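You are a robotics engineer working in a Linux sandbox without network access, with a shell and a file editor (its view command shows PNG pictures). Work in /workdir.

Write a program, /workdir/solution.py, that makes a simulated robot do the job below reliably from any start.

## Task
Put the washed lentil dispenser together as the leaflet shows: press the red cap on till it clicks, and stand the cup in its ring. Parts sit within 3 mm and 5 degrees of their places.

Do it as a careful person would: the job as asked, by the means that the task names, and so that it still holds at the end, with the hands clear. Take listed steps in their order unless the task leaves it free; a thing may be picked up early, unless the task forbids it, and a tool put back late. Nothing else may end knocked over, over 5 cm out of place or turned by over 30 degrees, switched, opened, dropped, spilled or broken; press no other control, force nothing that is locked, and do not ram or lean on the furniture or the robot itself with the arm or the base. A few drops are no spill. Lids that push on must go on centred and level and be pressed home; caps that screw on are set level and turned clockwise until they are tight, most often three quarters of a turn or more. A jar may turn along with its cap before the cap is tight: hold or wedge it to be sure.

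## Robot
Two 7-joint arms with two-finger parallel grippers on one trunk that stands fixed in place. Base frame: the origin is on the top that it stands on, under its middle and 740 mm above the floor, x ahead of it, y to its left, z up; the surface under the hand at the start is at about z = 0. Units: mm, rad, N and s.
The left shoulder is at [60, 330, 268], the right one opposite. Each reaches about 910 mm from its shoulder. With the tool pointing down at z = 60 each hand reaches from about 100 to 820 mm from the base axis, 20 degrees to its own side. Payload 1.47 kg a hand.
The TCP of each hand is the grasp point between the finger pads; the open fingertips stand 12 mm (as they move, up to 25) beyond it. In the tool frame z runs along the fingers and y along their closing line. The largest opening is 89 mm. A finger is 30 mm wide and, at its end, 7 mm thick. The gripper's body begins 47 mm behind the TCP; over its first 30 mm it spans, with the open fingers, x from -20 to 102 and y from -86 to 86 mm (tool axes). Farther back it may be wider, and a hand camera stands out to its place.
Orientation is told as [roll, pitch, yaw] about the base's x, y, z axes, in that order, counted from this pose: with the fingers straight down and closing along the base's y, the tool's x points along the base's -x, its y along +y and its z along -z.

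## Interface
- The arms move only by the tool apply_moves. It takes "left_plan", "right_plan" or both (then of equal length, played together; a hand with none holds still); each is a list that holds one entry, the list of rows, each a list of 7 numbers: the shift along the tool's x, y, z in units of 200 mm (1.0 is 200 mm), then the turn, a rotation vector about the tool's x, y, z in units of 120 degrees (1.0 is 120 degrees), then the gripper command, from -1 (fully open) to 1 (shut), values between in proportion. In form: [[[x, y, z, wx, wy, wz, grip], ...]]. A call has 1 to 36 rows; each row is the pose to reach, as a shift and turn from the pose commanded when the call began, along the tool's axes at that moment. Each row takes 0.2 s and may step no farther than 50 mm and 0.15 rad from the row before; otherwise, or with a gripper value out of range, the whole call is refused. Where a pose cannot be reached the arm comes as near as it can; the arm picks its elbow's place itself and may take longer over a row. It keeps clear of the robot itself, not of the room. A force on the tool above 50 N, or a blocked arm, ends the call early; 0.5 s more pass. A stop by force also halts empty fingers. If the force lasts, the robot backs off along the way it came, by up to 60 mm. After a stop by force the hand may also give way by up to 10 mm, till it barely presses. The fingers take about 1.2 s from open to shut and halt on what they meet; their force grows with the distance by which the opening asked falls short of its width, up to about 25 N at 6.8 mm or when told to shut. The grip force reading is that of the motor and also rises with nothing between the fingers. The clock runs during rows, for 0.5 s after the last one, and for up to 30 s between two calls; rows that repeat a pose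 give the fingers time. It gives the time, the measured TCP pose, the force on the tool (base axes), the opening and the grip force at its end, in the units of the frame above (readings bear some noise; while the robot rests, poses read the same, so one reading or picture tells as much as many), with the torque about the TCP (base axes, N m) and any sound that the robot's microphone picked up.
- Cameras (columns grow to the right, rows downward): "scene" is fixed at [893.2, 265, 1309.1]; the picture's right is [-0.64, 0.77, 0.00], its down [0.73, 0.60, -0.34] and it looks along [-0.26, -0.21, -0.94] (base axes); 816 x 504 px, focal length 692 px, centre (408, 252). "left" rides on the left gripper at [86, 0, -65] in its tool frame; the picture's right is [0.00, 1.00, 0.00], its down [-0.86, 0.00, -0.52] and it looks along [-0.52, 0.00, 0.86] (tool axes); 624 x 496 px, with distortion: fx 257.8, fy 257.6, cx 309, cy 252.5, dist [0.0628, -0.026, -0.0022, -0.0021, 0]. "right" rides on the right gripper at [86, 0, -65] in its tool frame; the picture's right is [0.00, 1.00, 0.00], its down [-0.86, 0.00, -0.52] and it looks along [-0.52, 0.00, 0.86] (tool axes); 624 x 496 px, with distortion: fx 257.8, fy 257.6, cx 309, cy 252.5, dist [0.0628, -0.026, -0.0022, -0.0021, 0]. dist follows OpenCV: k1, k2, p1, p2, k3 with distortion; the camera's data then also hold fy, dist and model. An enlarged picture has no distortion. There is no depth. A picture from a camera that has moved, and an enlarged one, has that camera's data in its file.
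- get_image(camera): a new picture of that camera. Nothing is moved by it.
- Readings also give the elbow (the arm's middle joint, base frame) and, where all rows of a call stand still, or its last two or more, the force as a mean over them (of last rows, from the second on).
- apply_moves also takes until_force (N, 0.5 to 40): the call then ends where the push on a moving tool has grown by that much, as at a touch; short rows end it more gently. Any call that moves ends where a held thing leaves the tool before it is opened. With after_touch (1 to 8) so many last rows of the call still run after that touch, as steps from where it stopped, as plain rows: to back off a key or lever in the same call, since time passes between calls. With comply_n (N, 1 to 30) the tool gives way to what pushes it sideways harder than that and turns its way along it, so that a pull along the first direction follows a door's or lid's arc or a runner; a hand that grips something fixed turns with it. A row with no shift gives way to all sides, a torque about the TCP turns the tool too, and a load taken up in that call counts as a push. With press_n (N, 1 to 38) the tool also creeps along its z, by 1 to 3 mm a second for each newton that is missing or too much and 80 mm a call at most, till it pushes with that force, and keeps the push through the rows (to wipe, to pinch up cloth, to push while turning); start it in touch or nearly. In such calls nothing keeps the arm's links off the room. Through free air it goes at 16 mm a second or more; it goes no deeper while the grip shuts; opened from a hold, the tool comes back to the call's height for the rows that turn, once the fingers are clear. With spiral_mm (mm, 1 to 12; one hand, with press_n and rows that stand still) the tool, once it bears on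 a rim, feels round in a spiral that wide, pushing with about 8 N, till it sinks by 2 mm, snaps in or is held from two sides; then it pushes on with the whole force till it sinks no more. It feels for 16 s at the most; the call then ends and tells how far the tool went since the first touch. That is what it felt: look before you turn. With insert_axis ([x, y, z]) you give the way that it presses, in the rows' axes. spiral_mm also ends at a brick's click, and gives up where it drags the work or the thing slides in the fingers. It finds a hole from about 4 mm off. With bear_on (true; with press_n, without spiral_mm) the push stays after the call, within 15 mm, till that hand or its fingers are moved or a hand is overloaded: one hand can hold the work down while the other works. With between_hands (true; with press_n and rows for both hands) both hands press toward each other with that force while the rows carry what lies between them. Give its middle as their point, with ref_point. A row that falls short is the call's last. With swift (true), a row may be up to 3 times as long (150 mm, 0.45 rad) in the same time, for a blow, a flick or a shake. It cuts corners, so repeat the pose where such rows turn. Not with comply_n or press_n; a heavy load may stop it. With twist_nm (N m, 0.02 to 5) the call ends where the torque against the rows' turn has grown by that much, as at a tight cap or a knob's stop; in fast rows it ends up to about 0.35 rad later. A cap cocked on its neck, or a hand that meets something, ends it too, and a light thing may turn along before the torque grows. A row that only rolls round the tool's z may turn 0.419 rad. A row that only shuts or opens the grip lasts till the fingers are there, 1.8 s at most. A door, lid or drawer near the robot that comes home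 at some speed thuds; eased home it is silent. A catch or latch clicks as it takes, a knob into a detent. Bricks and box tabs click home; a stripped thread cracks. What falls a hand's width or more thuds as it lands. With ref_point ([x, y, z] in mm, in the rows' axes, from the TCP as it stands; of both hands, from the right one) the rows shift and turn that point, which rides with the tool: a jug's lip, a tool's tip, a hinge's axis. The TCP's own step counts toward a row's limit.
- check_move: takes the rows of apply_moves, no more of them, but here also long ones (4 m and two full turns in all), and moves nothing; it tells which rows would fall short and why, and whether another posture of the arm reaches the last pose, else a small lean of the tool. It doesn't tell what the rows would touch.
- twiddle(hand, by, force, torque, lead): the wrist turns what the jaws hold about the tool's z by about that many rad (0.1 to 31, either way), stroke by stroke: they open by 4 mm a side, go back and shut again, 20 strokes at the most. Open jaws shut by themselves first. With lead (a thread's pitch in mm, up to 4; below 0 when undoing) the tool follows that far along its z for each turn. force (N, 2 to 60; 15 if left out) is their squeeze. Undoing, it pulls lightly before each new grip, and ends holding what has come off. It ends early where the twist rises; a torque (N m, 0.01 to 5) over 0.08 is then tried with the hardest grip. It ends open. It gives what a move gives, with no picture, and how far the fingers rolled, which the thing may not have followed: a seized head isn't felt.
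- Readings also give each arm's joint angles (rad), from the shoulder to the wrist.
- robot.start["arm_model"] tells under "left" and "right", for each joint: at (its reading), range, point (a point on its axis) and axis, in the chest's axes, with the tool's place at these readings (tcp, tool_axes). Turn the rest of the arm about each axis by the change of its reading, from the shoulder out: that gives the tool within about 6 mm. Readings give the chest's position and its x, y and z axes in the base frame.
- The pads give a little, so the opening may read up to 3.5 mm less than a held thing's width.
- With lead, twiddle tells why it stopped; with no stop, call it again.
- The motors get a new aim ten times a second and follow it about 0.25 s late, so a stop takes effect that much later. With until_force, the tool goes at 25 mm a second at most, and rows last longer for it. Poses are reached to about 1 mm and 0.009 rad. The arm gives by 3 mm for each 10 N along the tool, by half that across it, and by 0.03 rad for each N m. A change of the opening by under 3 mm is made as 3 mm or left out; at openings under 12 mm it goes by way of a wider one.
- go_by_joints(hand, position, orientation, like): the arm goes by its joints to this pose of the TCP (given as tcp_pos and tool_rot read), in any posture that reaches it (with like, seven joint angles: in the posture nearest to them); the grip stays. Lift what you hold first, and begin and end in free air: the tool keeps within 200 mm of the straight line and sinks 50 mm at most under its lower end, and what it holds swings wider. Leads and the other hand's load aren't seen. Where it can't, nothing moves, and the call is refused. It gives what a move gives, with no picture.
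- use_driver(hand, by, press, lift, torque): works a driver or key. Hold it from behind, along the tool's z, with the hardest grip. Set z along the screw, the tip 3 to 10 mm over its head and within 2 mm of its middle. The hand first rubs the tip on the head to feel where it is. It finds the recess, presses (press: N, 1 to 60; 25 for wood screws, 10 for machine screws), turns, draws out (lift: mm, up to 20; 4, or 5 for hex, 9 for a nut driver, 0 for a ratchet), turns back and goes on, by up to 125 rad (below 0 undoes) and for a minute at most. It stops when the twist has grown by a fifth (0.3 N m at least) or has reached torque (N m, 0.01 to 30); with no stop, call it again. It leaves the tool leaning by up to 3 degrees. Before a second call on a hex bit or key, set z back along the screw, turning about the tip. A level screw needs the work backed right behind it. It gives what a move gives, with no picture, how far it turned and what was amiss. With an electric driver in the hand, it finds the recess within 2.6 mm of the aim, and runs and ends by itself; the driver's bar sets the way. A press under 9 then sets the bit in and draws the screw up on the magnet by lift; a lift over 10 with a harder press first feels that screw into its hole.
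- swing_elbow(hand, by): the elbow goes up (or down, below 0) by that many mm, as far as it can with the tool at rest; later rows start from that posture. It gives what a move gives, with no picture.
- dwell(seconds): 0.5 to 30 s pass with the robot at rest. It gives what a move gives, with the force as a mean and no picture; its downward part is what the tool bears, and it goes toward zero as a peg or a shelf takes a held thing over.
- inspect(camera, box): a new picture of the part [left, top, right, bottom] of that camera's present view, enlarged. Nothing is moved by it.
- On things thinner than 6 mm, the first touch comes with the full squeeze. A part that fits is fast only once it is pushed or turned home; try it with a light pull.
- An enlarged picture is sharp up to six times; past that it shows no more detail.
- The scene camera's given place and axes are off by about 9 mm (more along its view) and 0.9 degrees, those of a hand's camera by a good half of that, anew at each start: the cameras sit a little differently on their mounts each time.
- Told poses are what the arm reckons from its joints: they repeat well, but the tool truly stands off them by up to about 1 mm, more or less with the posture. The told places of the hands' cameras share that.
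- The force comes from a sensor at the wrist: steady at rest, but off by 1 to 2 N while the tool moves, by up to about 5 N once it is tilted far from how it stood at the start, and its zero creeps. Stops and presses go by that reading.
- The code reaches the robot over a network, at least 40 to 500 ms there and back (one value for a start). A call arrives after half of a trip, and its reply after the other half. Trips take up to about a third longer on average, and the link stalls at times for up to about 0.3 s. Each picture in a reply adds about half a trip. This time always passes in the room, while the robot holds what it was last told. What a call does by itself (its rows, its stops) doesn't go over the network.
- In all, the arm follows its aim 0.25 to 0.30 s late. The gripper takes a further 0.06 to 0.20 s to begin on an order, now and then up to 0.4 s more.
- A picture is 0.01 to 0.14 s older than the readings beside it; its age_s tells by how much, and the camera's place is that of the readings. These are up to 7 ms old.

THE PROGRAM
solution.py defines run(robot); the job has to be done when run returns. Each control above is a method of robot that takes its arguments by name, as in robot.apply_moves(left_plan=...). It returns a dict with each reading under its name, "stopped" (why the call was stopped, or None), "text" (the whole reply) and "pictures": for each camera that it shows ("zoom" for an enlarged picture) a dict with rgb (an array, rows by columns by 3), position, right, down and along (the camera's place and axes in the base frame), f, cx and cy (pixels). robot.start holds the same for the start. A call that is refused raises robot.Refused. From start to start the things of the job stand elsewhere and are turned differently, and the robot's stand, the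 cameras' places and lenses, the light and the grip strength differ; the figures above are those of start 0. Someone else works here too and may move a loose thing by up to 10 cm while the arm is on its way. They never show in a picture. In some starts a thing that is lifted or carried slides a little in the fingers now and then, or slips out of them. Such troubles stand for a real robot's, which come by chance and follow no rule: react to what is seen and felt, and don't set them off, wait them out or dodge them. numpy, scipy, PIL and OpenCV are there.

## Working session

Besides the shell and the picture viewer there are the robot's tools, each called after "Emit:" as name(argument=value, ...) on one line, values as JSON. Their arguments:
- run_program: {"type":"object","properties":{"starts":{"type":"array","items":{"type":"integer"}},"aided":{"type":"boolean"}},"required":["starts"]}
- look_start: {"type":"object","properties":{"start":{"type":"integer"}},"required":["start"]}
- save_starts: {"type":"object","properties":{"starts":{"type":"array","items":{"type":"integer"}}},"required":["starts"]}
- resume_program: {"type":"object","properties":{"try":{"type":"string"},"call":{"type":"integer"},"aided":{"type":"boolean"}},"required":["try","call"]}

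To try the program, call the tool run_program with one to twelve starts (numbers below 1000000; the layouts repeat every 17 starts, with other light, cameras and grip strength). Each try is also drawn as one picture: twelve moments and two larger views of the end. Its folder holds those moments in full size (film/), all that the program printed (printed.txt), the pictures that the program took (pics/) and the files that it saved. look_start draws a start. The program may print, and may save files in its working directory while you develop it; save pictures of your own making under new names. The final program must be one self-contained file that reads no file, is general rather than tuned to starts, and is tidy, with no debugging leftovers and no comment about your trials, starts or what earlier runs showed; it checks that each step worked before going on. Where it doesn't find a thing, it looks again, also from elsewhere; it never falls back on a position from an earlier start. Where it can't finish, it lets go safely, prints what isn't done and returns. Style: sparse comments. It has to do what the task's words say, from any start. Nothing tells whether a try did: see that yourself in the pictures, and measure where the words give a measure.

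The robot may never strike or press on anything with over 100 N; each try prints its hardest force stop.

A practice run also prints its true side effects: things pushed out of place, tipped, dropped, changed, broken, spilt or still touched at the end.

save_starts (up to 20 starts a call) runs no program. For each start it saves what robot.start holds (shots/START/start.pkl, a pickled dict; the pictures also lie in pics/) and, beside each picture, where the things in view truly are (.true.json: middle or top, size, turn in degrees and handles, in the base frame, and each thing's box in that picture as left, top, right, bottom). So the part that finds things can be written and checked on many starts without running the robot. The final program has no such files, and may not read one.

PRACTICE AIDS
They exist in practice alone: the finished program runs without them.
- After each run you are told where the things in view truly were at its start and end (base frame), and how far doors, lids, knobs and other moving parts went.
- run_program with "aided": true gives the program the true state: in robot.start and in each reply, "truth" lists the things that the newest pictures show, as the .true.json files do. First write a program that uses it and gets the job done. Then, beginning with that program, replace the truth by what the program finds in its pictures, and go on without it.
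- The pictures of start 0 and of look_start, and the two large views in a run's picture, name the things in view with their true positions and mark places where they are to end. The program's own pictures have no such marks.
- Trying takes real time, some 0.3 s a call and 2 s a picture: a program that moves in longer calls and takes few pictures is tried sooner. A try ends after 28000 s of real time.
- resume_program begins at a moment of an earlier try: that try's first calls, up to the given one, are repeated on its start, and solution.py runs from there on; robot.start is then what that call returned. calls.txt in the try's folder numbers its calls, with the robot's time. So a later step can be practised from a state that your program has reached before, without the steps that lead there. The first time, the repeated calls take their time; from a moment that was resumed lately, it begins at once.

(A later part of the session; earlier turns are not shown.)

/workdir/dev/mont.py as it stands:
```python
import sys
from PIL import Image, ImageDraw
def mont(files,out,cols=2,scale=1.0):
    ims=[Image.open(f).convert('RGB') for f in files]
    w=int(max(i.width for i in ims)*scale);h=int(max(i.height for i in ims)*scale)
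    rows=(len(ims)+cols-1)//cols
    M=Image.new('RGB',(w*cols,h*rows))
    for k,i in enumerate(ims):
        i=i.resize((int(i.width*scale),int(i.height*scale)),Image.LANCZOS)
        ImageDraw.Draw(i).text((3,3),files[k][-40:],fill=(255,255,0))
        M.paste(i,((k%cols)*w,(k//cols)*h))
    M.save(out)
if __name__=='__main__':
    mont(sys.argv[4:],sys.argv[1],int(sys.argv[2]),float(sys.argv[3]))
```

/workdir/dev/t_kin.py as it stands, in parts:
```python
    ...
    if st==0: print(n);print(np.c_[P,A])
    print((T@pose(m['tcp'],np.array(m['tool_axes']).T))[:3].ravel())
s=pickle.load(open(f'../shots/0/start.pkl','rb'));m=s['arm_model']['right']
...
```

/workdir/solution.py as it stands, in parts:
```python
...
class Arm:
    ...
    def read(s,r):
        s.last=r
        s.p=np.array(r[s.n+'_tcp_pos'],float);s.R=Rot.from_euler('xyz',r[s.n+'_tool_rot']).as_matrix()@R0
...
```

View /workdir/view/m.png

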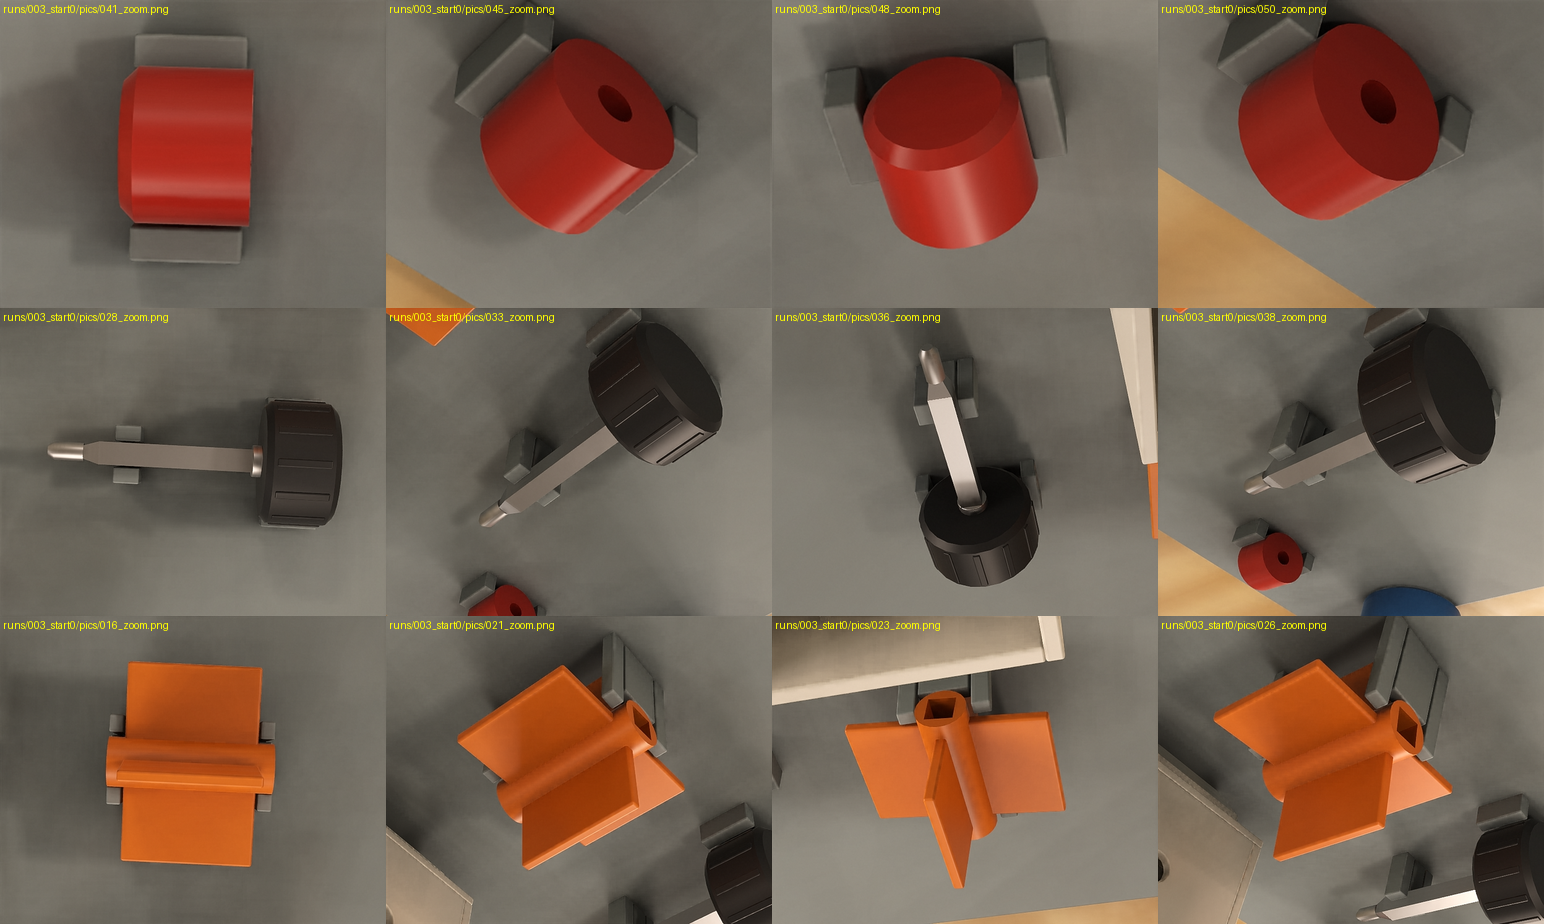

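```bash
cd /workdir/dev
cat > a_geom.py <<'E'
"""Assembles the lentil dispenser: parts are found by matching edge models to hand-camera pictures."""
from collections import namedtuple
from itertools import product

import cv2
import numpy as np
from scipy.spatial import ConvexHull
from scipy.spatial.transform import Rotation

# ---------------------------------------------------------------- geometry

X, Y, Z = np.eye(3)
DOWN = np.diag([-1.0, 1.0, -1.0, 1.0])
RNG = np.random.default_rng(1)


class Setback(Exception):
    """A step did not go as planned."""


def norm(v):
    return np.linalg.norm(v, axis=-1)


def unit(v):
    v = np.asarray(v, float)
    return v / (norm(v)[..., None] + 1e-12)


def pose(p=(0, 0, 0), R=np.eye(3)):
    T = np.eye(4)
    T[:3, 3], T[:3, :3] = p, R
    return T


def at(x=0.0, y=0.0, z=0.0):
    return pose((x, y, z))


def rot(w):
    return cv2.Rodrigues(np.asarray(w, float))[0]


def turn(axis, degrees):
    return pose(R=rot(unit(axis) * np.radians(degrees)))


def rotvec(R):
    return Rotation.from_matrix(R).as_rotvec()


def inv(T):
    return np.linalg.inv(T)


def apply(T, points):
    points = np.asarray(points, float)
    if points.ndim == 1:
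        return T[..., :3, :3] @ points + T[..., :3, 3]
    return points @ np.swapaxes(T[..., :3, :3], -1, -2) + T[..., None, :3, 3]


def nudged(T, step):
    """T after a shift and a turn about its own origin, both along the outer axes."""
    return pose(T[:3, 3] + step[:3], rot(step[3:]) @ T[:3, :3])


def difference(A, B):
    return np.r_[B[:3, 3] - A[:3, 3], rotvec(B[:3, :3] @ A[:3, :3].T)]


def apart(A, B):
    """Distance in mm and angle in degrees between two poses."""
    step = difference(A, B)
    return norm(step[:3]), np.degrees(norm(step[3:]))


def near(A, B, mm, degrees):
    distance, angle = apart(A, B)
    return distance <= mm and angle <= degrees


def between(A, B, mm, radians=0.1):
    """Poses from A (left out) to B in steps no larger than the given ones."""
    step = difference(A, B)
    count = int(max(1, np.ceil(norm(step[:3]) / mm - 1e-6), np.ceil(norm(step[3:]) / radians)))
    return [nudged(A, step * k / count) for k in range(1, count + 1)]


def heading(v):
    return np.degrees(np.arctan2(v[1], v[0]))


def angle(a, b):
    return np.degrees(np.arccos(np.clip(unit(a) @ unit(b), -1, 1)))


def spins(axis, count):
    return [turn(axis, 360 * k / count) for k in range(count)]
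E
cat > b_models.py <<'E'


# ---------------------------------------------------------------- shapes

def rect(x0, x1, y0, y1, z):
    return np.array([(x0, y0, z), (x1, y0, z), (x1, y1, z), (x0, y1, z)], float)


def square(a, b, z):
    return rect(-a, a, -b, b, z)


def circle(centre, axis, radius, count):
    u = unit(np.cross(axis, (0.3, 0.5, 0.8)))
    turns = np.arange(count)[:, None] * 2 * np.pi / count
    return np.asarray(centre) + radius * (u * np.cos(turns) + np.cross(axis, u) * np.sin(turns))


class Shape:
    """Edge samples to match in pictures, and convex solids that hide them and can be hit."""

    def __init__(self, pitch=3.0, clear=False):
        self.pitch, self.clear = pitch, clear
        self.samples = np.zeros((0, 7))
        self.corners = np.zeros((0, 3))
        self.fill = np.zeros((0, 3))
        self.solids = []

    def line(self, a, b, radius=0.0):
        a, b = np.asarray(a, float), np.asarray(b, float)
        count = max(2, round(norm(b - a) / self.pitch))
        points = np.linspace(a, b, count + 2)[1:-1]
        self.samples = np.r_[self.samples, np.c_[points, [[*unit(b - a), radius]] * count]]

    def loop(self, *outlines):
        for corners in outlines:
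            for k in range(len(corners)):
                self.line(corners[k - 1], corners[k])

    def join(self, A, B):
        for a, b in zip(A, B):
            self.line(a, b)

    def ring(self, centre, axis, radius):
        points = circle(centre, axis, radius, max(10, round(6.3 * radius / self.pitch)))
        along = unit(np.cross(axis, points - centre))
        self.samples = np.r_[self.samples, np.c_[points, along, np.zeros(len(points))]]

    def solid(self, *outlines, painted=True):
        points = np.concatenate(outlines)
        hull = ConvexHull(points)
        self.solids.append(np.unique(hull.equations.round(4), axis=0))
        self.corners = np.r_[self.corners, points]
        if painted:
            shares = RNG.dirichlet(np.full(len(points), 3 / len(points)), 2 + int(hull.area / 100))
            self.fill = np.r_[self.fill, shares @ points]

    def block(self, x0, x1, y0, y1, z0, z1, painted=True):
        self.solid(rect(x0, x1, y0, y1, z0), rect(x0, x1, y0, y1, z1), painted=painted)

    def box(self, x0, x1, y0, y1, z0, z1, painted=True):
        low, high = rect(x0, x1, y0, y1, z0), rect(x0, x1, y0, y1, z1)
        self.loop(low, high)
        self.join(low, high)
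        self.solid(low, high, painted=painted)

    def walls(self, *outlines, painted=True):
        for k in range(len(outlines[0])):
            self.solid(*[corners[[k - 1, k]] for corners in outlines], painted=painted)

    def rod(self, a, b, radius, ends=(0, 0), painted=True):
        """A cylinder from a to b with chamfered ends."""
        axis = unit(np.subtract(b, a))
        start, stop = a + axis * ends[0], b - axis * ends[1]
        self.line(start, stop, radius)
        self.line(start, stop, -radius)
        rims = {(*start, radius), (*stop, radius), (*a, radius - ends[0]), (*b, radius - ends[1])}
        for rim in sorted(rims):
            self.ring(rim[:3], axis, rim[3])
        self.solid(*[circle(rim[:3], axis, rim[3], 14) for rim in rims], painted=painted)

    @property
    def centre(self):
        return (self.corners.min(0) + self.corners.max(0)) / 2

    @property
    def radius(self):
        return norm(self.corners - self.centre).max()

    def outline(self, eye, every=1):
        """Edge points, their directions and their visibility, as seen from one or many eyes."""
        points, along, r = np.split(self.samples[::every], [3, 6], axis=1)
        out = eye[..., None, :] - points
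        out = out - along * (out * along).sum(-1, keepdims=True)
        share = np.minimum(np.abs(r) / norm(out)[..., None], 0.99)
        points = points + r * np.cross(along, unit(out)) * np.sqrt(1 - share ** 2) + np.abs(r) * share * unit(out)
        return points, along, ~self.hides(points, eye)

    def hides(self, points, eye, grown=-0.3):
        hidden = np.zeros(points.shape[:-1], bool)
        for planes in [] if self.clear else self.solids:
            height = points @ planes[:, :3].T + planes[:, 3] - grown
            slope = (eye[..., None, :] - points) @ planes[:, :3].T + 1e-9
            crossing = -height / slope
            hidden |= np.where(slope < 0, crossing, 0).max(-1).clip(0) < np.where(slope > 0, crossing, 1).min(-1)
        return hidden

    def distance(self, points):
        return np.min([(points @ planes[:, :3].T + planes[:, 3]).max(-1) for planes in self.solids], axis=0)


def stand_shape():
    s = Shape(4)
    s.loop(square(70, 92.5, 0), square(69.7, 92.2, 12.7))
    s.block(-70, 70, -92.5, 92.5, 0, 13)
    shelf = [rect(-36.2, 36.2, -37.3, 81, z) for z in (97.7, 103)]
    hole = [rect(-23.7, 23.7, -21.8, 27.7, z) for z in (97.7, 103)]
    s.loop(*shelf, *hole)
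    s.walls(*shelf, *hole, painted=False)
    s.box(-20, 20, 62, 80, 13, 97.7, painted=False)
    for k in (-1, 1):
        rail = [np.array([(47 * k, -65.4, z), (47 * k, 47, z), (41.7 * k, 47, z), (41.7 * k, -49.4, z)])
                for z in (13, 20.7)]
        s.loop(rail[1])
        s.solid(*rail)
    s.box(-41.7, 41.7, 44, 47, 13, 20.7)
    return s


def tray_shape():
    s = Shape()
    rim = [rect(-41, 41, -48, 52, z) for z in (0, 9.5)]
    s.loop(*rim)
    s.walls(*rim, *[rect(-39, 39, -46, 50, z) for z in (0, 9.5)])
    s.block(-41, 41, -48, 52, 0, 2)
    s.ring((0, 11.6, 6.3), Z, 32)
    s.ring((0, 11.6, 6.3), Z, 29.7)
    s.box(-16, 16, -52, -48.5, 0, 22)
    return s


def housing_shape():
    s = Shape()
    low, high, inner = square(27, 35, 14), square(27, 35, 80), square(23.7, 31.7, 80)
    s.loop(low, high, inner)
    s.join(low, high)
    s.walls(low, high, inner, square(23.7, 31.7, 14))
    spigot = [square(16.6, 16.6, 0), square(23.3, 23.3, 9), square(23.3, 23.3, 14)]
    s.loop(*spigot[:2])
    s.solid(*spigot, painted=False)
    for k in (-1, 1):
        s.ring((27 * k, 0, 48), X, 5.5)
    return s


def wheel_shape():
    s = Shape(2)
    s.rod(-23 * X, 23 * X, 7)
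    for k in (-1, 1):
        s.loop(square(3.9, 3.9, 23 * k)[:, ::-1])
        s.box(-18.5, 18.5, -1.3, 1.3, 7 * k, 28 * k)
        s.box(-18.5, 18.5, 7 * k, 28 * k, -1.3, 1.3)
    return s


def axle_shape():
    s = Shape(2)
    s.rod(0 * X, 22 * X, 19, (2, 2))
    s.rod(-3 * X, 0 * X, 5, painted=False)
    shaft = [square(a, a, x)[:, ::-1] for a, x in ((3.6, -3), (3.6, -50.5), (2.4, -55.4))]
    s.join(*shaft[:2])
    s.join(*shaft[1:])
    s.solid(*shaft, painted=False)
    s.rod(-66.4 * X, -55.4 * X, 2.8, (1, 0), painted=False)
    return s


def cap_shape():
    s = Shape(1.2)
    s.rod(-18 * X, 0 * X, 11, (2, 0))
    s.ring(0 * X, X, 3.1)
    return s


def hopper_shape():
    s = Shape(clear=True)
    levels = [square(30.3, 38.3, 0), square(30.3, 38.3, 10), square(42, 42, 36), square(42, 42, 92)]
    inner = square(39.3, 39.3, 92)
    s.loop(levels[0], levels[3], inner)
    s.join(*levels[2:])
    s.join(*levels[1:3])
    s.walls(*levels[2:], inner, square(39.3, 39.3, 36))
    s.solid(*levels[:3])
    return s


def sieve_shape():
    s = Shape()
    flange, inner = [square(44, 44, z) for z in (18, 21)], square(35.2, 35.2, 21)
    s.loop(*flange, inner, square(37.5, 37.5, 0))
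    s.walls(*flange, inner, square(35.2, 35.2, 18))
    s.walls(*[square(a, a, z) for a in (35.2, 37.5) for z in (0, 18)], painted=False)
    for x in np.linspace(-26.4, 26.4, 7):
        for k in (-1, 1):
            s.line((x + 2 * k, -35, 3), (x + 2 * k, 35, 3))
    s.block(-35, 35, -35, 35, 0, 3, painted=False)
    return s


def lid_shape():
    s = Shape()
    s.box(-45, 45, -45, 45, 6, 10)
    s.block(-34, 34, -34, 34, 0, 6, painted=False)
    s.pitch = 1.5
    s.rod(10 * Z, 30 * Z, 12, (0, 2), painted=False)
    return s


def cup_shape():
    s = Shape(2.5)
    s.rod(0 * Z, 50 * Z, 25)
    s.ring(50 * Z, Z, 22)
    s.box(-2.2, 2.2, -75, -25, 28, 49)
    return s


def board_shape():
    s = Shape(8)
    s.loop(square(135, 140, 8.7))
    s.block(-135, 135, -140, 140, 0, 9)
    return s


def leaflet_shape():
    s = Shape(10)
    face = np.array([(-210, -96, 2), (210, -96, 2), (210, 80, 264), (-210, 80, 264)])
    s.loop(face)
    s.solid(face, face + 4 * Y)
    s.solid(face, square(210, 97, 0), painted=False)
    return s


def blocks_shape(*blocks):
    s = Shape()
    for block in blocks:
        s.block(*block)
    return s
E
cat > d_kin.py <<'E'


# ---------------------------------------------------------------- kinematics and free space

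OPEN = 88.8


def fingertip(gap):
    """How far the fingertips stand beyond the TCP."""
    return np.sqrt(55 ** 2 - (gap / 2 - 8.9) ** 2) - 30


def hand_balls(gap):
    """The hand as balls (x, y, z, radius) in the tool frame."""
    tip, half = fingertip(gap), gap / 2
    side = [(x, half + 3.5, tip - back, 3.5) for x in np.linspace(-11.5, 11.5, 5) for back in (3.5, 10.5)]
    side += [(x, half + 6.5, tip - back, 6.5) for x in (-8.5, 0, 8.5) for back in (21, 32)]
    side += [(0, half + 15, tip - 46, 16), (0, half + 25, tip - 63, 19), (0, 33, -69, 24), (0, 26, -97, 33),
             (0, 17, -128, 41), (0, 42, -162, 24)]
    middle = [(0, 0, -69, 24), (0, 0, -162, 45), (-40, 0, -102, 29), (86, 0, -65, 27), (62, 0, -103, 22),
              (0, 0, -205, 50), (0, 0, -255, 52)]
    return np.array(side + [(x, -y, z, r) for x, y, z, r in side] + middle, float)


def carried(T, balls):
    points = apply(T, balls[:, :3])
    return np.concatenate([points, np.broadcast_to(balls[:, 3:], points.shape[:-1] + (1,))], axis=-1)


def ball_room(A, b):
    """Least distance between each set of balls in A and the balls b."""
    squares = (A[..., :3] ** 2).sum(-1)[..., None] + (b[:, :3] ** 2).sum(-1) - 2 * A[..., :3] @ b[:, :3].T
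    return (np.sqrt(np.abs(squares)) - A[..., 3:] - b[:, 3]).min((-1, -2))


class Chain:
    """An arm's kinematics, for many postures at a time."""

    def __init__(self, model, chest):
        self.zero = np.array(model["at"], float)
        self.low, self.high = np.array(model["range"], float).T
        self.points = apply(chest, model["point"])
        self.axes = unit(model["axis"]) @ chest[:3, :3].T
        self.tool = chest @ pose(model["tcp"], rot(rotvec(np.array(model["tool_axes"]).T)))
        self.twists = np.zeros((7, 4, 4))
        self.twists[:, :3, :3] = np.cross(np.eye(3), self.axes[:, None])
        self.twists[:, :3, 3] = np.cross(self.points, self.axes)
        self.shoulder = self.points[1]

    def forward(self, q):
        """The tool's pose, and each joint's point and axis."""
        T, points, axes = np.eye(4), [], []
        for k, K in enumerate(self.twists):
            d = (q[..., k] - self.zero[k])[..., None, None]
            T = T @ (np.eye(4) + np.sin(d) * K + (1 - np.cos(d)) * (K @ K))
            points.append(apply(T, self.points[k]))
            axes.append(T[..., :3, :3] @ self.axes[k])
        return T @ self.tool, np.stack(points, -2), np.stack(axes, -2)

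    def follow(self, q, goal, rounds=2, damping=1.0):
        """Postures that reach the goals with the least joint motion, and what is left of the way."""
        for k in range(rounds + 1):
            T, points, axes = self.forward(q)
            R = goal[..., :3, :3] @ np.swapaxes(T[..., :3, :3], -1, -2)
            left = np.concatenate([goal[..., :3, 3] - T[..., :3, 3],
                                   200 * rotvec(R.reshape(-1, 3, 3)).reshape(R.shape[:-1])], -1)
            if k == rounds:
                return q, norm(left)
            J = np.concatenate([np.cross(axes, T[..., None, :3, 3] - points), 200 * axes], -1)
            step = (J @ np.linalg.solve(np.swapaxes(J, -1, -2) @ J + damping * np.eye(6), left[..., None]))[..., 0]
            q = q + step / np.maximum(1, 2 * np.abs(step).max(-1, keepdims=True))

    def postures(self, goals, swivels=(0, -0.5, 0.5, -1.1, 1.1)):
        """For each goal, one posture for each way of holding the elbow."""
        way = goals[:, :3, 3] - 200 * goals[:, :3, 2] - self.shoulder
        up = np.sign(self.axes[0, 2])
        q = np.zeros((len(goals), len(swivels), 7)) + (0, 0.3, 0, 1.6, 0, 1.2, 0)
        q[..., 0] = up * np.arctan2(way[:, 1], way[:, 0])[:, None] - 0.7 * np.array(swivels)
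        q[..., 2] = swivels
        R = np.swapaxes(self.forward(q)[0][..., :3, :3], -1, -2) @ goals[:, None, :3, :3]
        roll = np.arctan2(R[..., 1, 0] - R[..., 0, 1], R[..., 0, 0] + R[..., 1, 1])
        q[..., 6] = roll * np.sign(self.axes[6] @ self.tool[:3, 2])
        q = self.follow(q, goals[:, None], 10, 200.0)[0]
        return (q + np.pi) % (2 * np.pi) - np.pi

    def margin(self, q):
        return np.minimum(q - self.low, self.high - q).min(-1)

    def link_balls(self, q):
        _, p, a = self.forward(q)
        shoulder, top, elbow, wrist = (p[..., k, :] for k in (1, 2, 3, 5))
        forearm = a[..., 4, :] * np.sign(((wrist - elbow) * a[..., 4, :]).sum(-1, keepdims=True))
        points = [shoulder + (top - shoulder) * share for share in (0.3, 0.6, 0.85)] + [elbow]
        points += [wrist - forearm * back for back in (280, 210, 140, 70, 0)]
        radii = np.broadcast_to([[75], [72], [72], [85], [65], [58], [58], [64], [74]], q.shape[:-1] + (9, 1))
        return np.concatenate([np.stack(points, -2), radii], -1)
E
cat > t_kin2.py <<'E'
import pickle,time
exec(''.join(open(f).read() for f in('a_geom.py','b_models.py','d_kin.py')))
np.set_printoptions(suppress=True,precision=2,linewidth=150)
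s=pickle.load(open('../shots/0/start.pkl','rb'));print(s.keys());print(s['pictures']['left'].keys())
chest=pose(s['chest position'],np.array(s['chest axes']).T)
for n in('left','right'):
    c=Chain(s['arm_model'][n],chest);q=np.array(s[n+'_joint angles']);print(c.forward(q)[0][:3,3],s[n+'_tcp_pos'],c.low,c.high);print(c.points)
    G=np.array([at(RNG.uniform(350,650),RNG.uniform(-300,300),RNG.uniform(20,300))@turn(Z,RNG.uniform(0,360))@turn(Y,RNG.uniform(-40,40))@DOWN for _ in range(200)])
    t=time.time();Q=c.postures(G);Q,e=c.follow(Q,G[:,None]);print(time.time()-t,((e<.5)&(c.margin(Q)>.1)).mean(0),((e<.5)&(c.margin(Q)>.1)).any(1).mean());print(Q[0],e[0])
    T,p,a=c.forward(Q[0]);print(p[:,3])
for f in(stand_shape,tray_shape,housing_shape,wheel_shape,axle_shape,cap_shape,hopper_shape,sieve_shape,lid_shape,cup_shape,board_shape,leaflet_shape):
    S=f();print(f.__name__,len(S.samples),len(S.fill),[len(p) for p in S.solids],S.centre,S.radius)
E
python t_kin2.py
```

```text
dict_keys(['stopped', 'text', 'clock', 'left_tcp_pos', 'left_tool_rot', 'left_wrist_force', 'left_torque', 'left_finger_gap', 'left_gripper_force', 'left_joint angles', 'left_elbow', 'right_tcp_pos', 'right_tool_rot', 'right_wrist_force', 'right_torque', 'right_finger_gap', 'right_gripper_force', 'right_joint angles', 'right_elbow', 'chest position', 'chest axes', 'pictures', 'arm_model'])
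dict_keys(['position', 'right', 'down', 'along', 'f', 'cx', 'cy', 'fy', 'dist', 'model', 'age_s', 'rgb'])
[383.45 260.31 300.96] [383.2, 260.5, 301.2] [-3.05 -2.02 -3.05 -0.05 -3.05 -1.66 -3.05] [3.05 2.06 3.05 3.16 3.05 3.11 3.05]
[[ 59.97 330.02 267.9 ]
 [ 59.97 330.02 267.9 ]
 [-63.57 414.77 519.7 ]
 [-19.16 403.49 545.3 ]
 [312.38 287.82 548.  ]
 [312.38 287.82 548.  ]
 [383.3  260.45 451.  ]]
0.14975404739379883 [0.76 0.76 0.77 0.75 0.72] 0.79
[[ 0.1   0.13  0.04  2.55  0.2   0.21  2.77]
 [ 0.56  0.14 -0.39  2.54  0.41  0.23  2.62]
 [-0.35  0.14  0.46  2.55 -0.02  0.2   2.94]
 [ 0.98  0.2  -0.78  2.52  0.64  0.27  2.44]
 [-0.76  0.2   0.83  2.54 -0.34  0.22 -3.11]] [0. 0. 0. 0. 0.]
[[148.84 318.92 551.78]
 [146.6  299.4  551.04]
 [150.98 338.65 551.19]
 [143.15 273.02 547.97]
 [153.91 366.79 547.96]]
[ 371.97 -122.58  357.54] [372.3, -122.4, 357.9] [-3.05 -2.02 -3.05 -0.05 -3.05 -1.66 -3.05] [3.05 2.06 3.05 3.16 3.05 3.11 3.05]
[[  60.23 -329.98  267.9 ]
 [  60.23 -329.98  267.9 ]
 [   5.97 -422.5   540.6 ]
 [  45.06 -392.48  558.6 ]
 [ 314.77 -172.27  604.6 ]
 [ 314.77 -172.27  604.6 ]
 [ 372.25 -122.45  507.6 ]]
0.15649724006652832 [0.81 0.8  0.82 0.8  0.82] 0.85
[[ 0.92  1.01  0.01  0.6   0.02  1.54  0.64]
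 [ 1.    1.01 -0.28  0.6   0.28  1.56  0.55]
 [ 0.84  1.02  0.31  0.6  -0.25  1.56  0.73]
 [ 1.12  0.96 -0.52  0.77  0.47  1.51  0.46]
 [ 0.72  0.97  0.55  0.76 -0.44  1.51  0.83]] [68.11 69.5  69.57 79.63 79.48]
[[ 226.82 -110.5   380.69]
 [ 221.36 -106.09  379.95]
 [ 232.6  -114.42  379.55]
 [ 199.42 -101.01  397.68]
 [ 243.85 -133.44  395.57]]
stand_shape 968 684 [6, 6, 6, 6, 6, 6, 6, 6, 6] [ 0.   0.  51.5] 126.91926567704368
tray_shape 449 282 [6, 6, 6, 6, 6, 6] [ 0.  0. 11.] 67.12674578735364
housing_shape 458 356 [6, 6, 6, 6, 10] [ 0.  0. 40.] 59.61543424315552
wheel_shape 602 105 [16, 6, 6, 6, 6] [0. 0. 0.] 33.5848179986136
axle_shape 430 47 [44, 16, 10, 30] [-22.2   0.    0. ] 47.35652014241954
cap_shape 205 20 [30] [-9.  0.  0.] 14.212670403542871
hopper_shape 424 636 [6, 6, 6, 6, 6] [ 0.  0. 46.] 75.1265598839718
sieve_shape 746 84 [6, 6, 6, 6, 6, 6, 6, 6, 6] [ 0.   0.  10.5] 63.105071111599266
lid_shape 414 178 [6, 6, 30] [ 0.  0. 15.] 64.27285585688566
cup_shape 341 146 [16, 6] [ -0.   -25.11  25.  ] 55.901374598720544
board_shape 138 1613 [6] [0.  0.  4.5] 194.53855658968996
leaflet_shape 148 2707 [6, 6] [  0.   0. 132.] 266.33249895572266
```

```bash
cd /workdir; rm -f view/m.png; python dev/mont.py view/m.png 4 0.5 shots/{1,3,4,5,6,8,9,10,11,12,14,16}/pics/000_scene.png
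```

```text
(no output)
```

View /workdir/view/m.png

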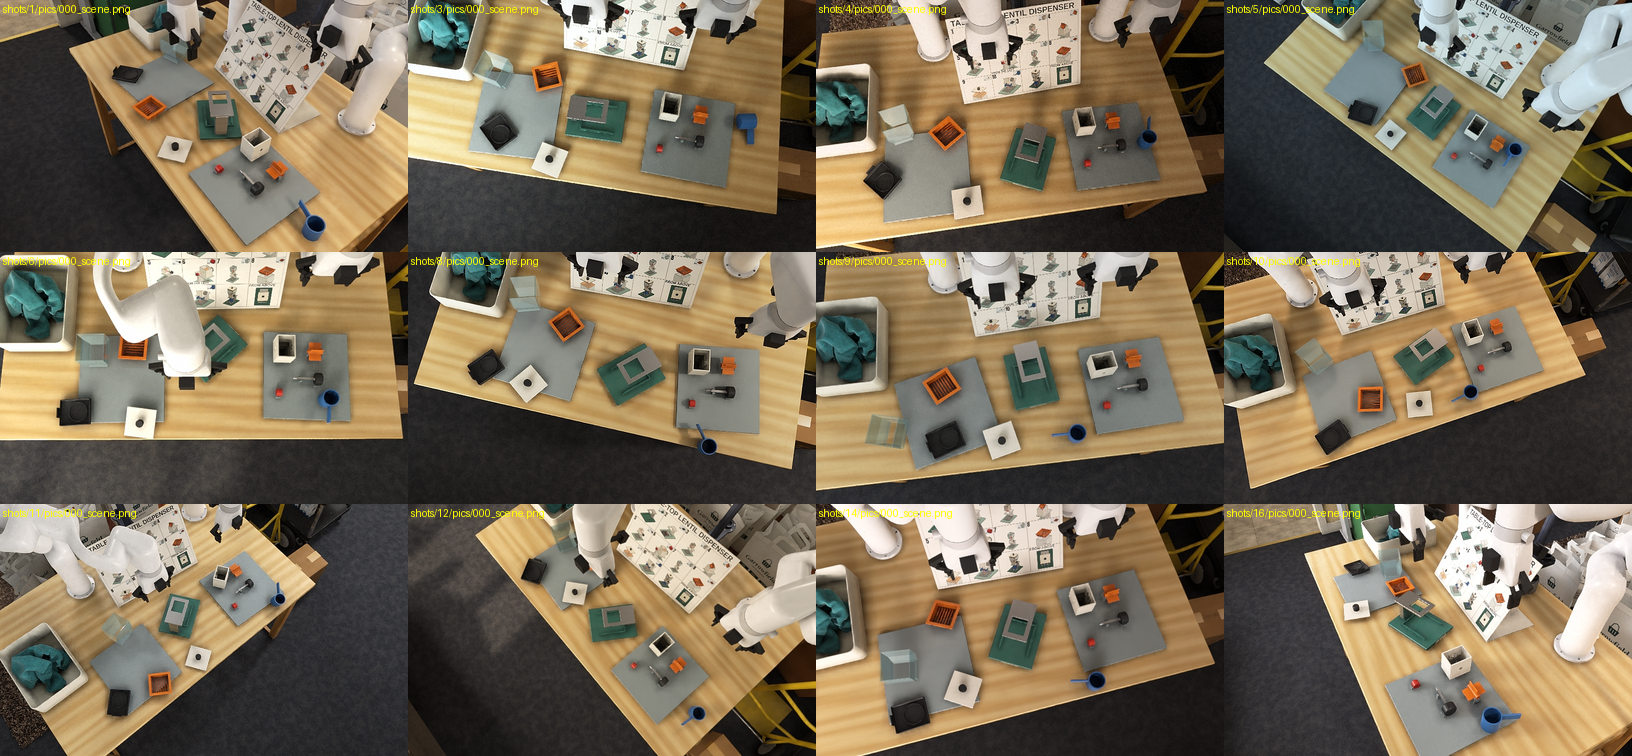

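```bash
cd /workdir/dev; cat > c_view.py <<'E'


# ---------------------------------------------------------------- pictures

def camera_pose(picture):
    axes = np.array([picture["right"], picture["down"], picture["along"]], float).T
    return pose(picture["position"], rot(rotvec(axes)))


class View:
    """A pinhole picture and the place of its camera."""

    def __init__(self, picture, correction, hand=None):
        self.told = camera_pose(picture)
        self.T = self.told @ correction
        self.f, self.middle = picture["f"], np.array([picture["cx"], picture["cy"]])
        self.rgb = np.asarray(picture["rgb"], np.float32)[..., :3] / 255
        self.smooth = cv2.GaussianBlur(np.sqrt(self.rgb), (0, 0), 0.8)
        self.size = np.array(self.rgb.shape[1::-1])
        self.hand = hand

    @property
    def eye(self):
        return self.T[:3, 3]

    def project(self, points):
        local = (points - self.eye) @ self.T[:3, :3]
        return self.f * local[..., :2] / np.maximum(local[..., 2:], 1) + self.middle

    def scale(self, points):
        """Pixels per mm."""
        return self.f / np.maximum((points - self.eye) @ self.T[:3, 2], 1)

    def on_level(self, pixels, z):
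        rays = np.insert((pixels - self.middle) / self.f, 2, 1, axis=-1) @ self.T[:3, :3].T
        return self.eye + rays * (z - self.eye[2]) / np.minimum(rays[..., 2:], -1e-3)

    def shows(self, points):
        pixels = self.project(points)
        inside = ((pixels > 2) & (pixels < self.size - 3)).all(-1)
        if self.hand is None:
            return inside
        to_balls = self.hand[:, :3] - self.eye
        edge = np.sqrt(np.maximum(norm(to_balls) ** 2 - (self.hand[:, 3] + 1.2) ** 2, 0))
        behind = (unit(points - self.eye) @ to_balls.T > edge) & (norm(points - self.eye)[..., None] > edge)
        return inside & ~behind.any(-1)
E
cat > e_arm.py <<'E'


class World:
    """Where things are believed to be."""

    def __init__(self):
        self.places = {"room": np.eye(4), "unseen": np.eye(4)}

    def room(self, balls, skip=()):
        """Least distance between each set of balls and the things."""
        flat = balls.reshape(-1, 4)
        room = flat[:, 2] - flat[:, 3]
        for name, T in self.places.items():
            shape = SHAPES[name]
            close = norm(flat[:, :3] - apply(T, shape.centre)) < shape.radius + flat[:, 3] + 40
            if name not in skip and close.any():
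                distance = shape.distance(apply(inv(T), flat[close, :3])) - flat[close, 3]
                room[close] = np.minimum(room[close], distance)
        return room.reshape(balls.shape[:-1]).min(-1)


# ---------------------------------------------------------------- arms

TRAVEL_ROOM = 18.0
JOINT_WEIGHTS = np.array([1.0, 1.0, 0.7, 0.7, 0.5, 0.5, 0.25])


def downward(azimuth, pitch=0.0, side=0.0):
    """The hand from above, its camera toward the azimuth and its fingers swung that way by the pitch."""
    return turn(Z, azimuth) @ turn(Y, -pitch) @ turn(X, 180 + side)


class Link:
    """Passes calls to the robot and keeps its latest readings."""

    def __init__(self, robot):
        self.robot, self.reading = robot, dict(robot.start)

    def call(self, control, **arguments):
        try:
            reply = getattr(self.robot, control)(**arguments)
        except self.robot.Refused as refusal:
            raise Setback(f"{control} was refused: {refusal}")
        self.reading.update(reply)
        return reply


class Arm:
    def __init__(self, link, world, side):
        start = link.reading
        self.link, self.world, self.side, self.other = link, world, side, None
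        chest = pose(start["chest position"], rot(rotvec(np.array(start["chest axes"]).T)))
        self.chain = Chain(start["arm_model"][side], chest)
        self.lens = {key: value for key, value in start["pictures"][side].items() if key != "rgb"}
        self.size = np.array(start["pictures"][side]["rgb"].shape[1::-1])
        self.mount = inv(self.T) @ camera_pose(self.lens)
        self.correction = np.eye(4)
        self.opening = OPEN
        self.held, self.hold = None, None
        self.outward = np.sign(self.chain.shoulder[1])

    def read(self, name):
        return np.array(self.link.reading[f"{self.side}_{name}"], float)

    @property
    def T(self):
        return pose(self.read("tcp_pos"), Rotation.from_euler("xyz", self.read("tool_rot")).as_matrix()) @ DOWN

    @property
    def q(self):
        return self.read("joint angles")

    @property
    def gap(self):
        return float(self.read("finger_gap"))

    @property
    def force(self):
        return self.read("wrist_force")

    def hand(self):
        balls = hand_balls(self.gap)
        return balls if self.held is None else np.r_[balls, load_balls(self.held, self.hold)]

    def balls(self, q=None):
        q = self.q if q is None else q
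        base = [(*self.chain.shoulder[:2], z, 80) for z in (70, 170, 270)]
        return np.r_[carried(self.chain.forward(q)[0], self.hand()), self.chain.link_balls(q), base]

    def room(self, q):
        """Least distance of the arm, hand and load from everything else, for each posture."""
        hand = carried(self.chain.forward(q)[0], self.hand())
        whole = np.concatenate([hand, self.chain.link_balls(q)], -2)
        return np.min([self.world.room(whole), ball_room(whole, self.other.balls()),
                       ball_room(hand, self.balls()[-3:])], axis=0)

    def route(self, goal):
        """Postures that lead to the goal through free space, found on a lazily checked roadmap."""
        ends = np.array([self.q, goal])
        tools, slack = self.chain.forward(ends)[0], np.minimum(self.room(ends) - 2, TRAVEL_ROOM)
        raised = [self.chain.follow(ends, at(z=rise) @ tools, 6, 200.0)[0] for rise in (50, 110, 190)]
        known = np.concatenate([ends, *raised])
        spread = RNG.dirichlet(np.full(8, 0.3), 150) @ known + RNG.normal(0, 0.3, (150, 7)) - 0.2 * np.eye(7)[1]
        nodes = np.r_[known[2:], spread]
        nodes = np.r_[ends, nodes[(self.chain.margin(nodes) > 0.1) & (self.room(nodes) > TRAVEL_ROOM + 5)]]
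        lengths = norm((nodes[:, None] - nodes) * JOINT_WEIGHTS) + 0.2
        checked = set()
        while len(checked) < 500:
            before = dijkstra(lengths, indices=1, return_predecessors=True)[1]
            if before[0] < 0:
                break
            path = [0]
            while path[-1] != 1:
                path.append(before[path[-1]])
            for a, b in zip(path, path[1:]):
                if (a, b) not in checked:
                    checked |= {(a, b), (b, a)}
                    qs = np.linspace(nodes[a], nodes[b], 2 + int(lengths[a, b] / 0.03))
                    needed = (slack + 60 * norm((qs[:, None] - ends) * JOINT_WEIGHTS)).min(1)
                    if (self.room(qs) < np.minimum(needed, TRAVEL_ROOM)).any():
                        lengths[a, b] = lengths[b, a] = 0
                        break
            else:
                return nodes[path]
        raise Setback(f"no free way for the {self.side} arm")

    def travel(self, goal):
        route = self.route(goal)
        for a, b in zip(route, route[1:]):
            legs = int(np.ceil((np.abs(b - a) / (0.7, 0.7, 0.9, 0.9, 1.2, 1.2, 2.8)).max()))
            for q in np.linspace(a, b, legs + 1)[1:]:
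                T = self.chain.forward(q)[0] @ DOWN
                reply = self.link.call("go_by_joints", hand=self.side, position=T[:3, 3].tolist(), like=q.tolist(),
                                       orientation=Rotation.from_matrix(T[:3, :3]).as_euler("xyz").tolist())
                if reply["stopped"]:
                    raise Setback(f"the {self.side} arm was stopped: {reply['stopped']}")

    def visit(self, tools):
        """Goes to the first of these tool poses that is easy to reach."""
        tools = np.array(tools)
        q, miss = self.chain.follow(self.chain.postures(tools), tools[:, None])
        room = self.room(q)
        cost = 0.3 * np.arange(len(tools))[:, None] + 0.3 * norm((q - self.q) * JOINT_WEIGHTS) + self.chain.strain(q)
        cost = np.where((miss < 1) & (room > TRAVEL_ROOM), cost + 20 / room.clip(1, 60), np.inf).ravel()
        for best in np.argsort(cost)[:3]:
            if np.isfinite(cost[best]):
                return self.travel(q.reshape(-1, 7)[best])
        raise Setback(f"the {self.side} arm cannot get there")

    def park(self):
        home = pose(self.chain.shoulder + (290, 50 * self.outward, 130)) @ downward(0)
        if not near(self.T, home, 20, 10):
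            self.visit([home])

    def azimuth(self, point):
        return heading(point - self.chain.shoulder)

    def aimed(self, orientation, point, distance):
        """The tool pose of that orientation from which the camera sees the point clear of the fingers."""
        return pose(point) @ orientation @ pose(-apply(self.mount, distance * unit((0, -0.2, 1))))

    def look(self, points):
        """An enlarged picture that holds these points."""
        local = apply(inv(self.T @ self.mount @ self.correction), points)
        flat = np.clip(local[:, :2] / np.maximum(local[:, 2:], 1), -1.3, 1.3)
        squares = (flat ** 2).sum(1, keepdims=True)
        k1, k2 = self.lens.get("dist", (0, 0))[:2]
        pixels = self.lens["f"] * flat * (1 + k1 * squares + k2 * squares ** 2) + (self.lens["cx"], self.lens["cy"])
        low, high = np.clip(pixels.min(0), 0, self.size), np.clip(pixels.max(0), 0, self.size)
        half = np.clip(((high - low) / self.size).max(), 1 / 7, 0.95) * self.size / 2
        middle = np.clip((low + high) / 2, half, self.size - half)
        reply = self.link.call("inspect", camera=self.side, box=[*map(float, middle - half), *map(float, middle + half)])
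        balls = hand_balls(self.gap)
        return View(reply["pictures"]["zoom"], self.correction, carried(self.T, balls[balls[:, 2] > -60]))
E
cat >> d_kin.py <<'E'

    def strain(self, q):
        """A cost for postures near joint limits, stretched out or with the elbow far to a side."""
        margin = self.margin(q)
        cost = 2 * np.clip(0.5 - margin, 0, None) + 2 * np.clip(0.9 - q[..., 3], 0, None)
        cost += np.clip(0.4 - np.abs(q[..., 5]), 0, None) + 0.2 * np.abs(q[..., 2])
        return np.where(margin > 0.12, cost, np.inf)
E
sed -i 's/^from scipy.spatial import ConvexHull/from scipy.sparse.csgraph import dijkstra\nfrom scipy.spatial import ConvexHull/' a_geom.py
cat >> b_models.py <<'E'


SHAPES = {
    "stand": stand_shape(), "tray": tray_shape(), "housing": housing_shape(), "wheel": wheel_shape(),
    "axle": axle_shape(), "cap": cap_shape(), "hopper": hopper_shape(), "sieve": sieve_shape(),
    "lid": lid_shape(), "cup": cup_shape(), "leaflet": leaflet_shape(),
    "left board": board_shape(), "right board": board_shape(),
    "room": blocks_shape((-400, 450, 640, 900, 0, 600), (-300, -60, -200, 200, 0, 900)),
    "unseen": blocks_shape((100, 800, -800, 640, 0, 135), (50, 220, -280, 280, 0, 270)),
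}
E
cat > x_collect.py <<'E'

import pickle, time
def run(robot):
    link=Link(robot);world=World();L,R=Arm(link,world,'left'),Arm(link,world,'right');L.other,R.other=R,L
    out=[];truth={}
    def note(r=None):
        for t in link.reading.get('truth',[]) or []: truth[t['name']]=t
    note()
    def snap(arm,tag,pts):
        v=arm.look(np.array(pts));note();out.append(dict(tag=tag,side=arm.side,T=arm.T,hand=v.hand,pic={**link.reading['pictures']['zoom']}))
    def cube(c,r): return np.array(c)+r*np.r_[np.eye(3),-np.eye(3)]
    def rest(): link.call('dwell',seconds=0.5)
    t0=time.time()
    L.park()
    for arm in(R,L):
        c=np.array([530,290*arm.outward,20.])
        for k,side in enumerate((-17,17)):
            arm.visit([arm.aimed(downward(0,p,side*arm.outward),c,520) for p in(31,36)]);rest()
            print(arm.side,arm.T[:3,3].round(),arm.q,link.reading['clock'],time.time()-t0)
            snap(arm,'wide%d'%k,c+square(230,350,0))
            for n,t in list(truth.items()):
                if 'board' in n or 'leaflet' in n or 'basket' in n or t['centre'][1]*arm.outward<0 or 'stand' in n: continue
                snap(arm,n+'%d'%k,cube(np.array(t['centre'])+RNG.normal(0,5,3),np.linalg.norm(t['size'])/2+20))
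        s=np.array(truth['dispenser stand']['centre']);az=arm.azimuth(s)
        for k,(a,p,sd) in enumerate(((0,40,0),(100,0,0),(0,5,22),(-100,0,0))):
            arm.visit([arm.aimed(downward(az+a+da,p,sd),s,d) for d in(330,380) for da in(0,15,-15)]);rest()
            print(arm.side,arm.T[:3,3].round(),arm.q,link.reading['clock'],time.time()-t0)
            snap(arm,'cal%d'%k,cube(s,135))
        if arm is R:
            for tag,c,r in(('leaflet',np.array([190,0,130.]),270),('basket',np.array([305,-600,80.]),200)):
                arm.visit([arm.aimed(downward(a,p,0),c,d) for d in(500,450) for p in(10,20) for a in(0,-30,30,60,-60)]);rest()
                print(arm.side,arm.T[:3,3].round(),arm.q,link.reading['clock'],time.time()-t0)
                snap(arm,tag,cube(c,r))
        else:
            c=np.array([150,700,250.])
            for k,a in enumerate((-90,-50)):
                try:
                    arm.visit([arm.aimed(downward(a,p,0),c,d) for d in(450,520) for p in(-25,-15,0)]);rest();snap(arm,'truck%d'%k,cube(c,400))
                except Setback as e: print(e)
        arm.park()
    pickle.dump(dict(out=out,truth=truth),open('data.pkl','wb'));print('done',link.reading['clock'],time.time()-t0)
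E
cat a_geom.py b_models.py c_view.py d_kin.py e_arm.py x_collect.py > ../solution.py; cd ..; python -c "import solution"
```

```text
(no output)
```

Emit:
run_program(starts=[0], aided=true)

```text
start 0: the program crashed; ended at 0 s after 0 calls; force stops 0; side effects: none; picture: runs/007_start0/film.png
truly, at the start (base frame, mm): dispenser stand middle [485.0, -23.0, 52.0], turned 115.0 degrees; drip tray middle [606.0, -351.0, 20.0], turned -104.0 degrees; wheel housing middle [453.0, 195.0, 49.0], turned 87.0 degrees; paddle wheel middle [460.0, 295.0, 39.0], turned -3.0 degrees; knob axle middle [543.0, 268.0, 28.0], turned 88.0 degrees; lentil hopper middle [373.0, -331.0, 54.0], turned -80.0 degrees; stone sieve middle [394.0, -216.0, 20.0], turned -84.0 degrees; hopper lid middle [586.0, -237.0, 24.0], turned 89.0 degrees; portion cup middle [655.0, 170.0, 34.0], turned -6.0 degrees; axle cap middle [582.0, 179.0, 20.0], turned 178.0 degrees; wheel board middle [528.0, 271.0, 20.0], turned 87.0 degrees; dispenser leaflet middle [194.0, 27.0, 133.0], turned 82.0 degrees; hopper board middle [525.0, -306.0, 5.0], turned 89.0 degrees
truly, at the end (base frame, mm): dispenser stand middle [485.0, -23.0, 52.0], turned 115.0 degrees; drip tray middle [606.0, -351.0, 20.0], turned -104.0 degrees; wheel housing middle [453.0, 195.0, 49.0], turned 87.0 degrees; paddle wheel middle [460.0, 295.0, 39.0], turned -3.0 degrees; knob axle middle [543.0, 268.0, 28.0], turned 88.0 degrees; lentil hopper middle [373.0, -331.0, 54.0], turned -80.0 degrees; stone sieve middle [394.0, -216.0, 20.0], turned -84.0 degrees; hopper lid middle [586.0, -237.0, 24.0], turned 89.0 degrees; portion cup middle [655.0, 170.0, 34.0], turned -6.0 degrees; axle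 cap middle [582.0, 179.0, 20.0], turned 178.0 degrees; wheel board middle [528.0, 271.0, 20.0], turned 87.0 degrees; dispenser leaflet middle [194.0, 27.0, 133.0], turned 82.0 degrees; hopper board middle [525.0, -306.0, 5.0], turned 89.0 degrees
Traceback (most recent call last):
  File "solution.py", line 694, in run
    L.park()
    ~~~~~~^^
  File "solution.py", line 659, in park
    self.visit([home])
    ~~~~~~~~~~^^^^^^^^
  File "solution.py", line 654, in visit
    raise Setback(f"the {self.side} arm cannot get there")
<run_path>.Setback: the left arm cannot get there
```

```bash
cd /workdir/dev; cat > fake.py <<'E'
import pickle,json,numpy as np,sys
sys.path.insert(0,'/workdir')
import solution as S
from solution import *
np.set_printoptions(suppress=True,precision=2,linewidth=170)
def truth_of(st):
    th={}
    for c in('scene','left','right'):
        for t in json.load(open(f'/workdir/shots/{st}/pics/000_{c}.true.json'))['things']: th[t['name']]=t
    return th
class Fake:
    class Refused(Exception): pass
    def __init__(s,st):
        s.start=pickle.load(open(f'/workdir/shots/{st}/start.pkl','rb'));s.start['truth']=list(truth_of(st).values())
        s.r=dict(s.start);chest=pose(s.r['chest position'],np.array(s.r['chest axes']).T)
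        s.c={n:Chain(s.r['arm_model'][n],chest) for n in('left','right')};s.calls=0
    def set(s,n,q):
        T=s.c[n].forward(np.array(q))[0]@DOWN
        s.r[n+'_joint angles']=list(q);s.r[n+'_tcp_pos']=T[:3,3];s.r[n+'_tool_rot']=Rotation.from_matrix(T[:3,:3]).as_euler('xyz')
    def go_by_joints(s,hand,position,orientation,like): s.calls+=1;s.set(hand,like);return s.r
    def dwell(s,seconds): return s.r
    def inspect(s,camera,box): return {**s.r,'pictures':{'zoom':s.start['pictures'][camera]}}
if __name__=='__main__':
    import os;os.chdir('/tmp')
    for st in map(int,sys.argv[1:]): f=Fake(st);S.run(f);print('calls',f.calls)
E
cat > /tmp/a.py <<'E'
import sys;sys.path.insert(0,'/workdir/dev')
from fake import *
f=Fake(0);link=Link(f);world=World();L,R=Arm(link,world,'left'),Arm(link,world,'right');L.other,R.other=R,L
home=(pose(L.chain.shoulder + (290, 50 * L.outward, 130)) @ downward(0))[None]
q,m=L.chain.follow(L.chain.postures(home),home[:,None]);print(q,m,L.room(q),L.chain.strain(q))
b=L.balls(q[0,0])[:-3];print(np.c_[b,world.room(b[:,None]),ball_room(b[:,None],R.balls())][-18:])
E
python /tmp/a.py
```

```text
[[[-0.17 -0.58  0.    2.08  0.    1.65 -0.17]
  [ 0.39 -0.64 -0.35  2.07 -0.21  1.68  0.08]
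  [-0.73 -0.64  0.35  2.07  0.21  1.68 -0.42]
  [ 0.78 -0.76 -0.55  2.05 -0.37  1.75  0.29]
  [-1.12 -0.76  0.55  2.05  0.37  1.75 -0.63]]] [[0. 0. 0. 0. 0.]] [[ -3.69  -5.06 -53.7   17.4  -26.6 ]] [[0.   0.07 0.07 0.11 0.11]]
[[349.97 397.02 525.9   41.   201.98 405.74]
 [349.97 422.02 559.9   24.   193.98 456.18]
 [349.97 380.02 466.9   24.   172.9  394.63]
 [349.97 380.02 559.9   45.   214.98 393.72]
 [309.97 380.02 499.9   29.   200.9  399.01]
 [435.97 380.02 462.9   27.   188.97 395.23]
 [411.97 380.02 500.9   22.   208.9  403.71]
 [349.97 380.02 602.9   50.   209.98 394.44]
 [349.97 380.02 652.9   52.   207.98 400.43]
 [ 12.32 321.8  341.31  75.    -3.69 426.16]
 [-35.32 313.57 414.71  72.    41.57 442.77]
 [-75.03 306.71 475.88  72.    34.71 464.43]
 [-55.68 310.08 541.47  85.    25.08 451.97]
 [ -0.04 319.61 623.51  65.    54.61 445.18]
 [ 68.74 331.48 628.8   58.    73.48 429.03]
 [137.52 343.34 634.1   58.   139.52 411.8 ]
 [206.31 355.21 639.39  64.   202.31 390.16]
 [275.09 367.07 644.69  74.   198.93 373.92]]
```

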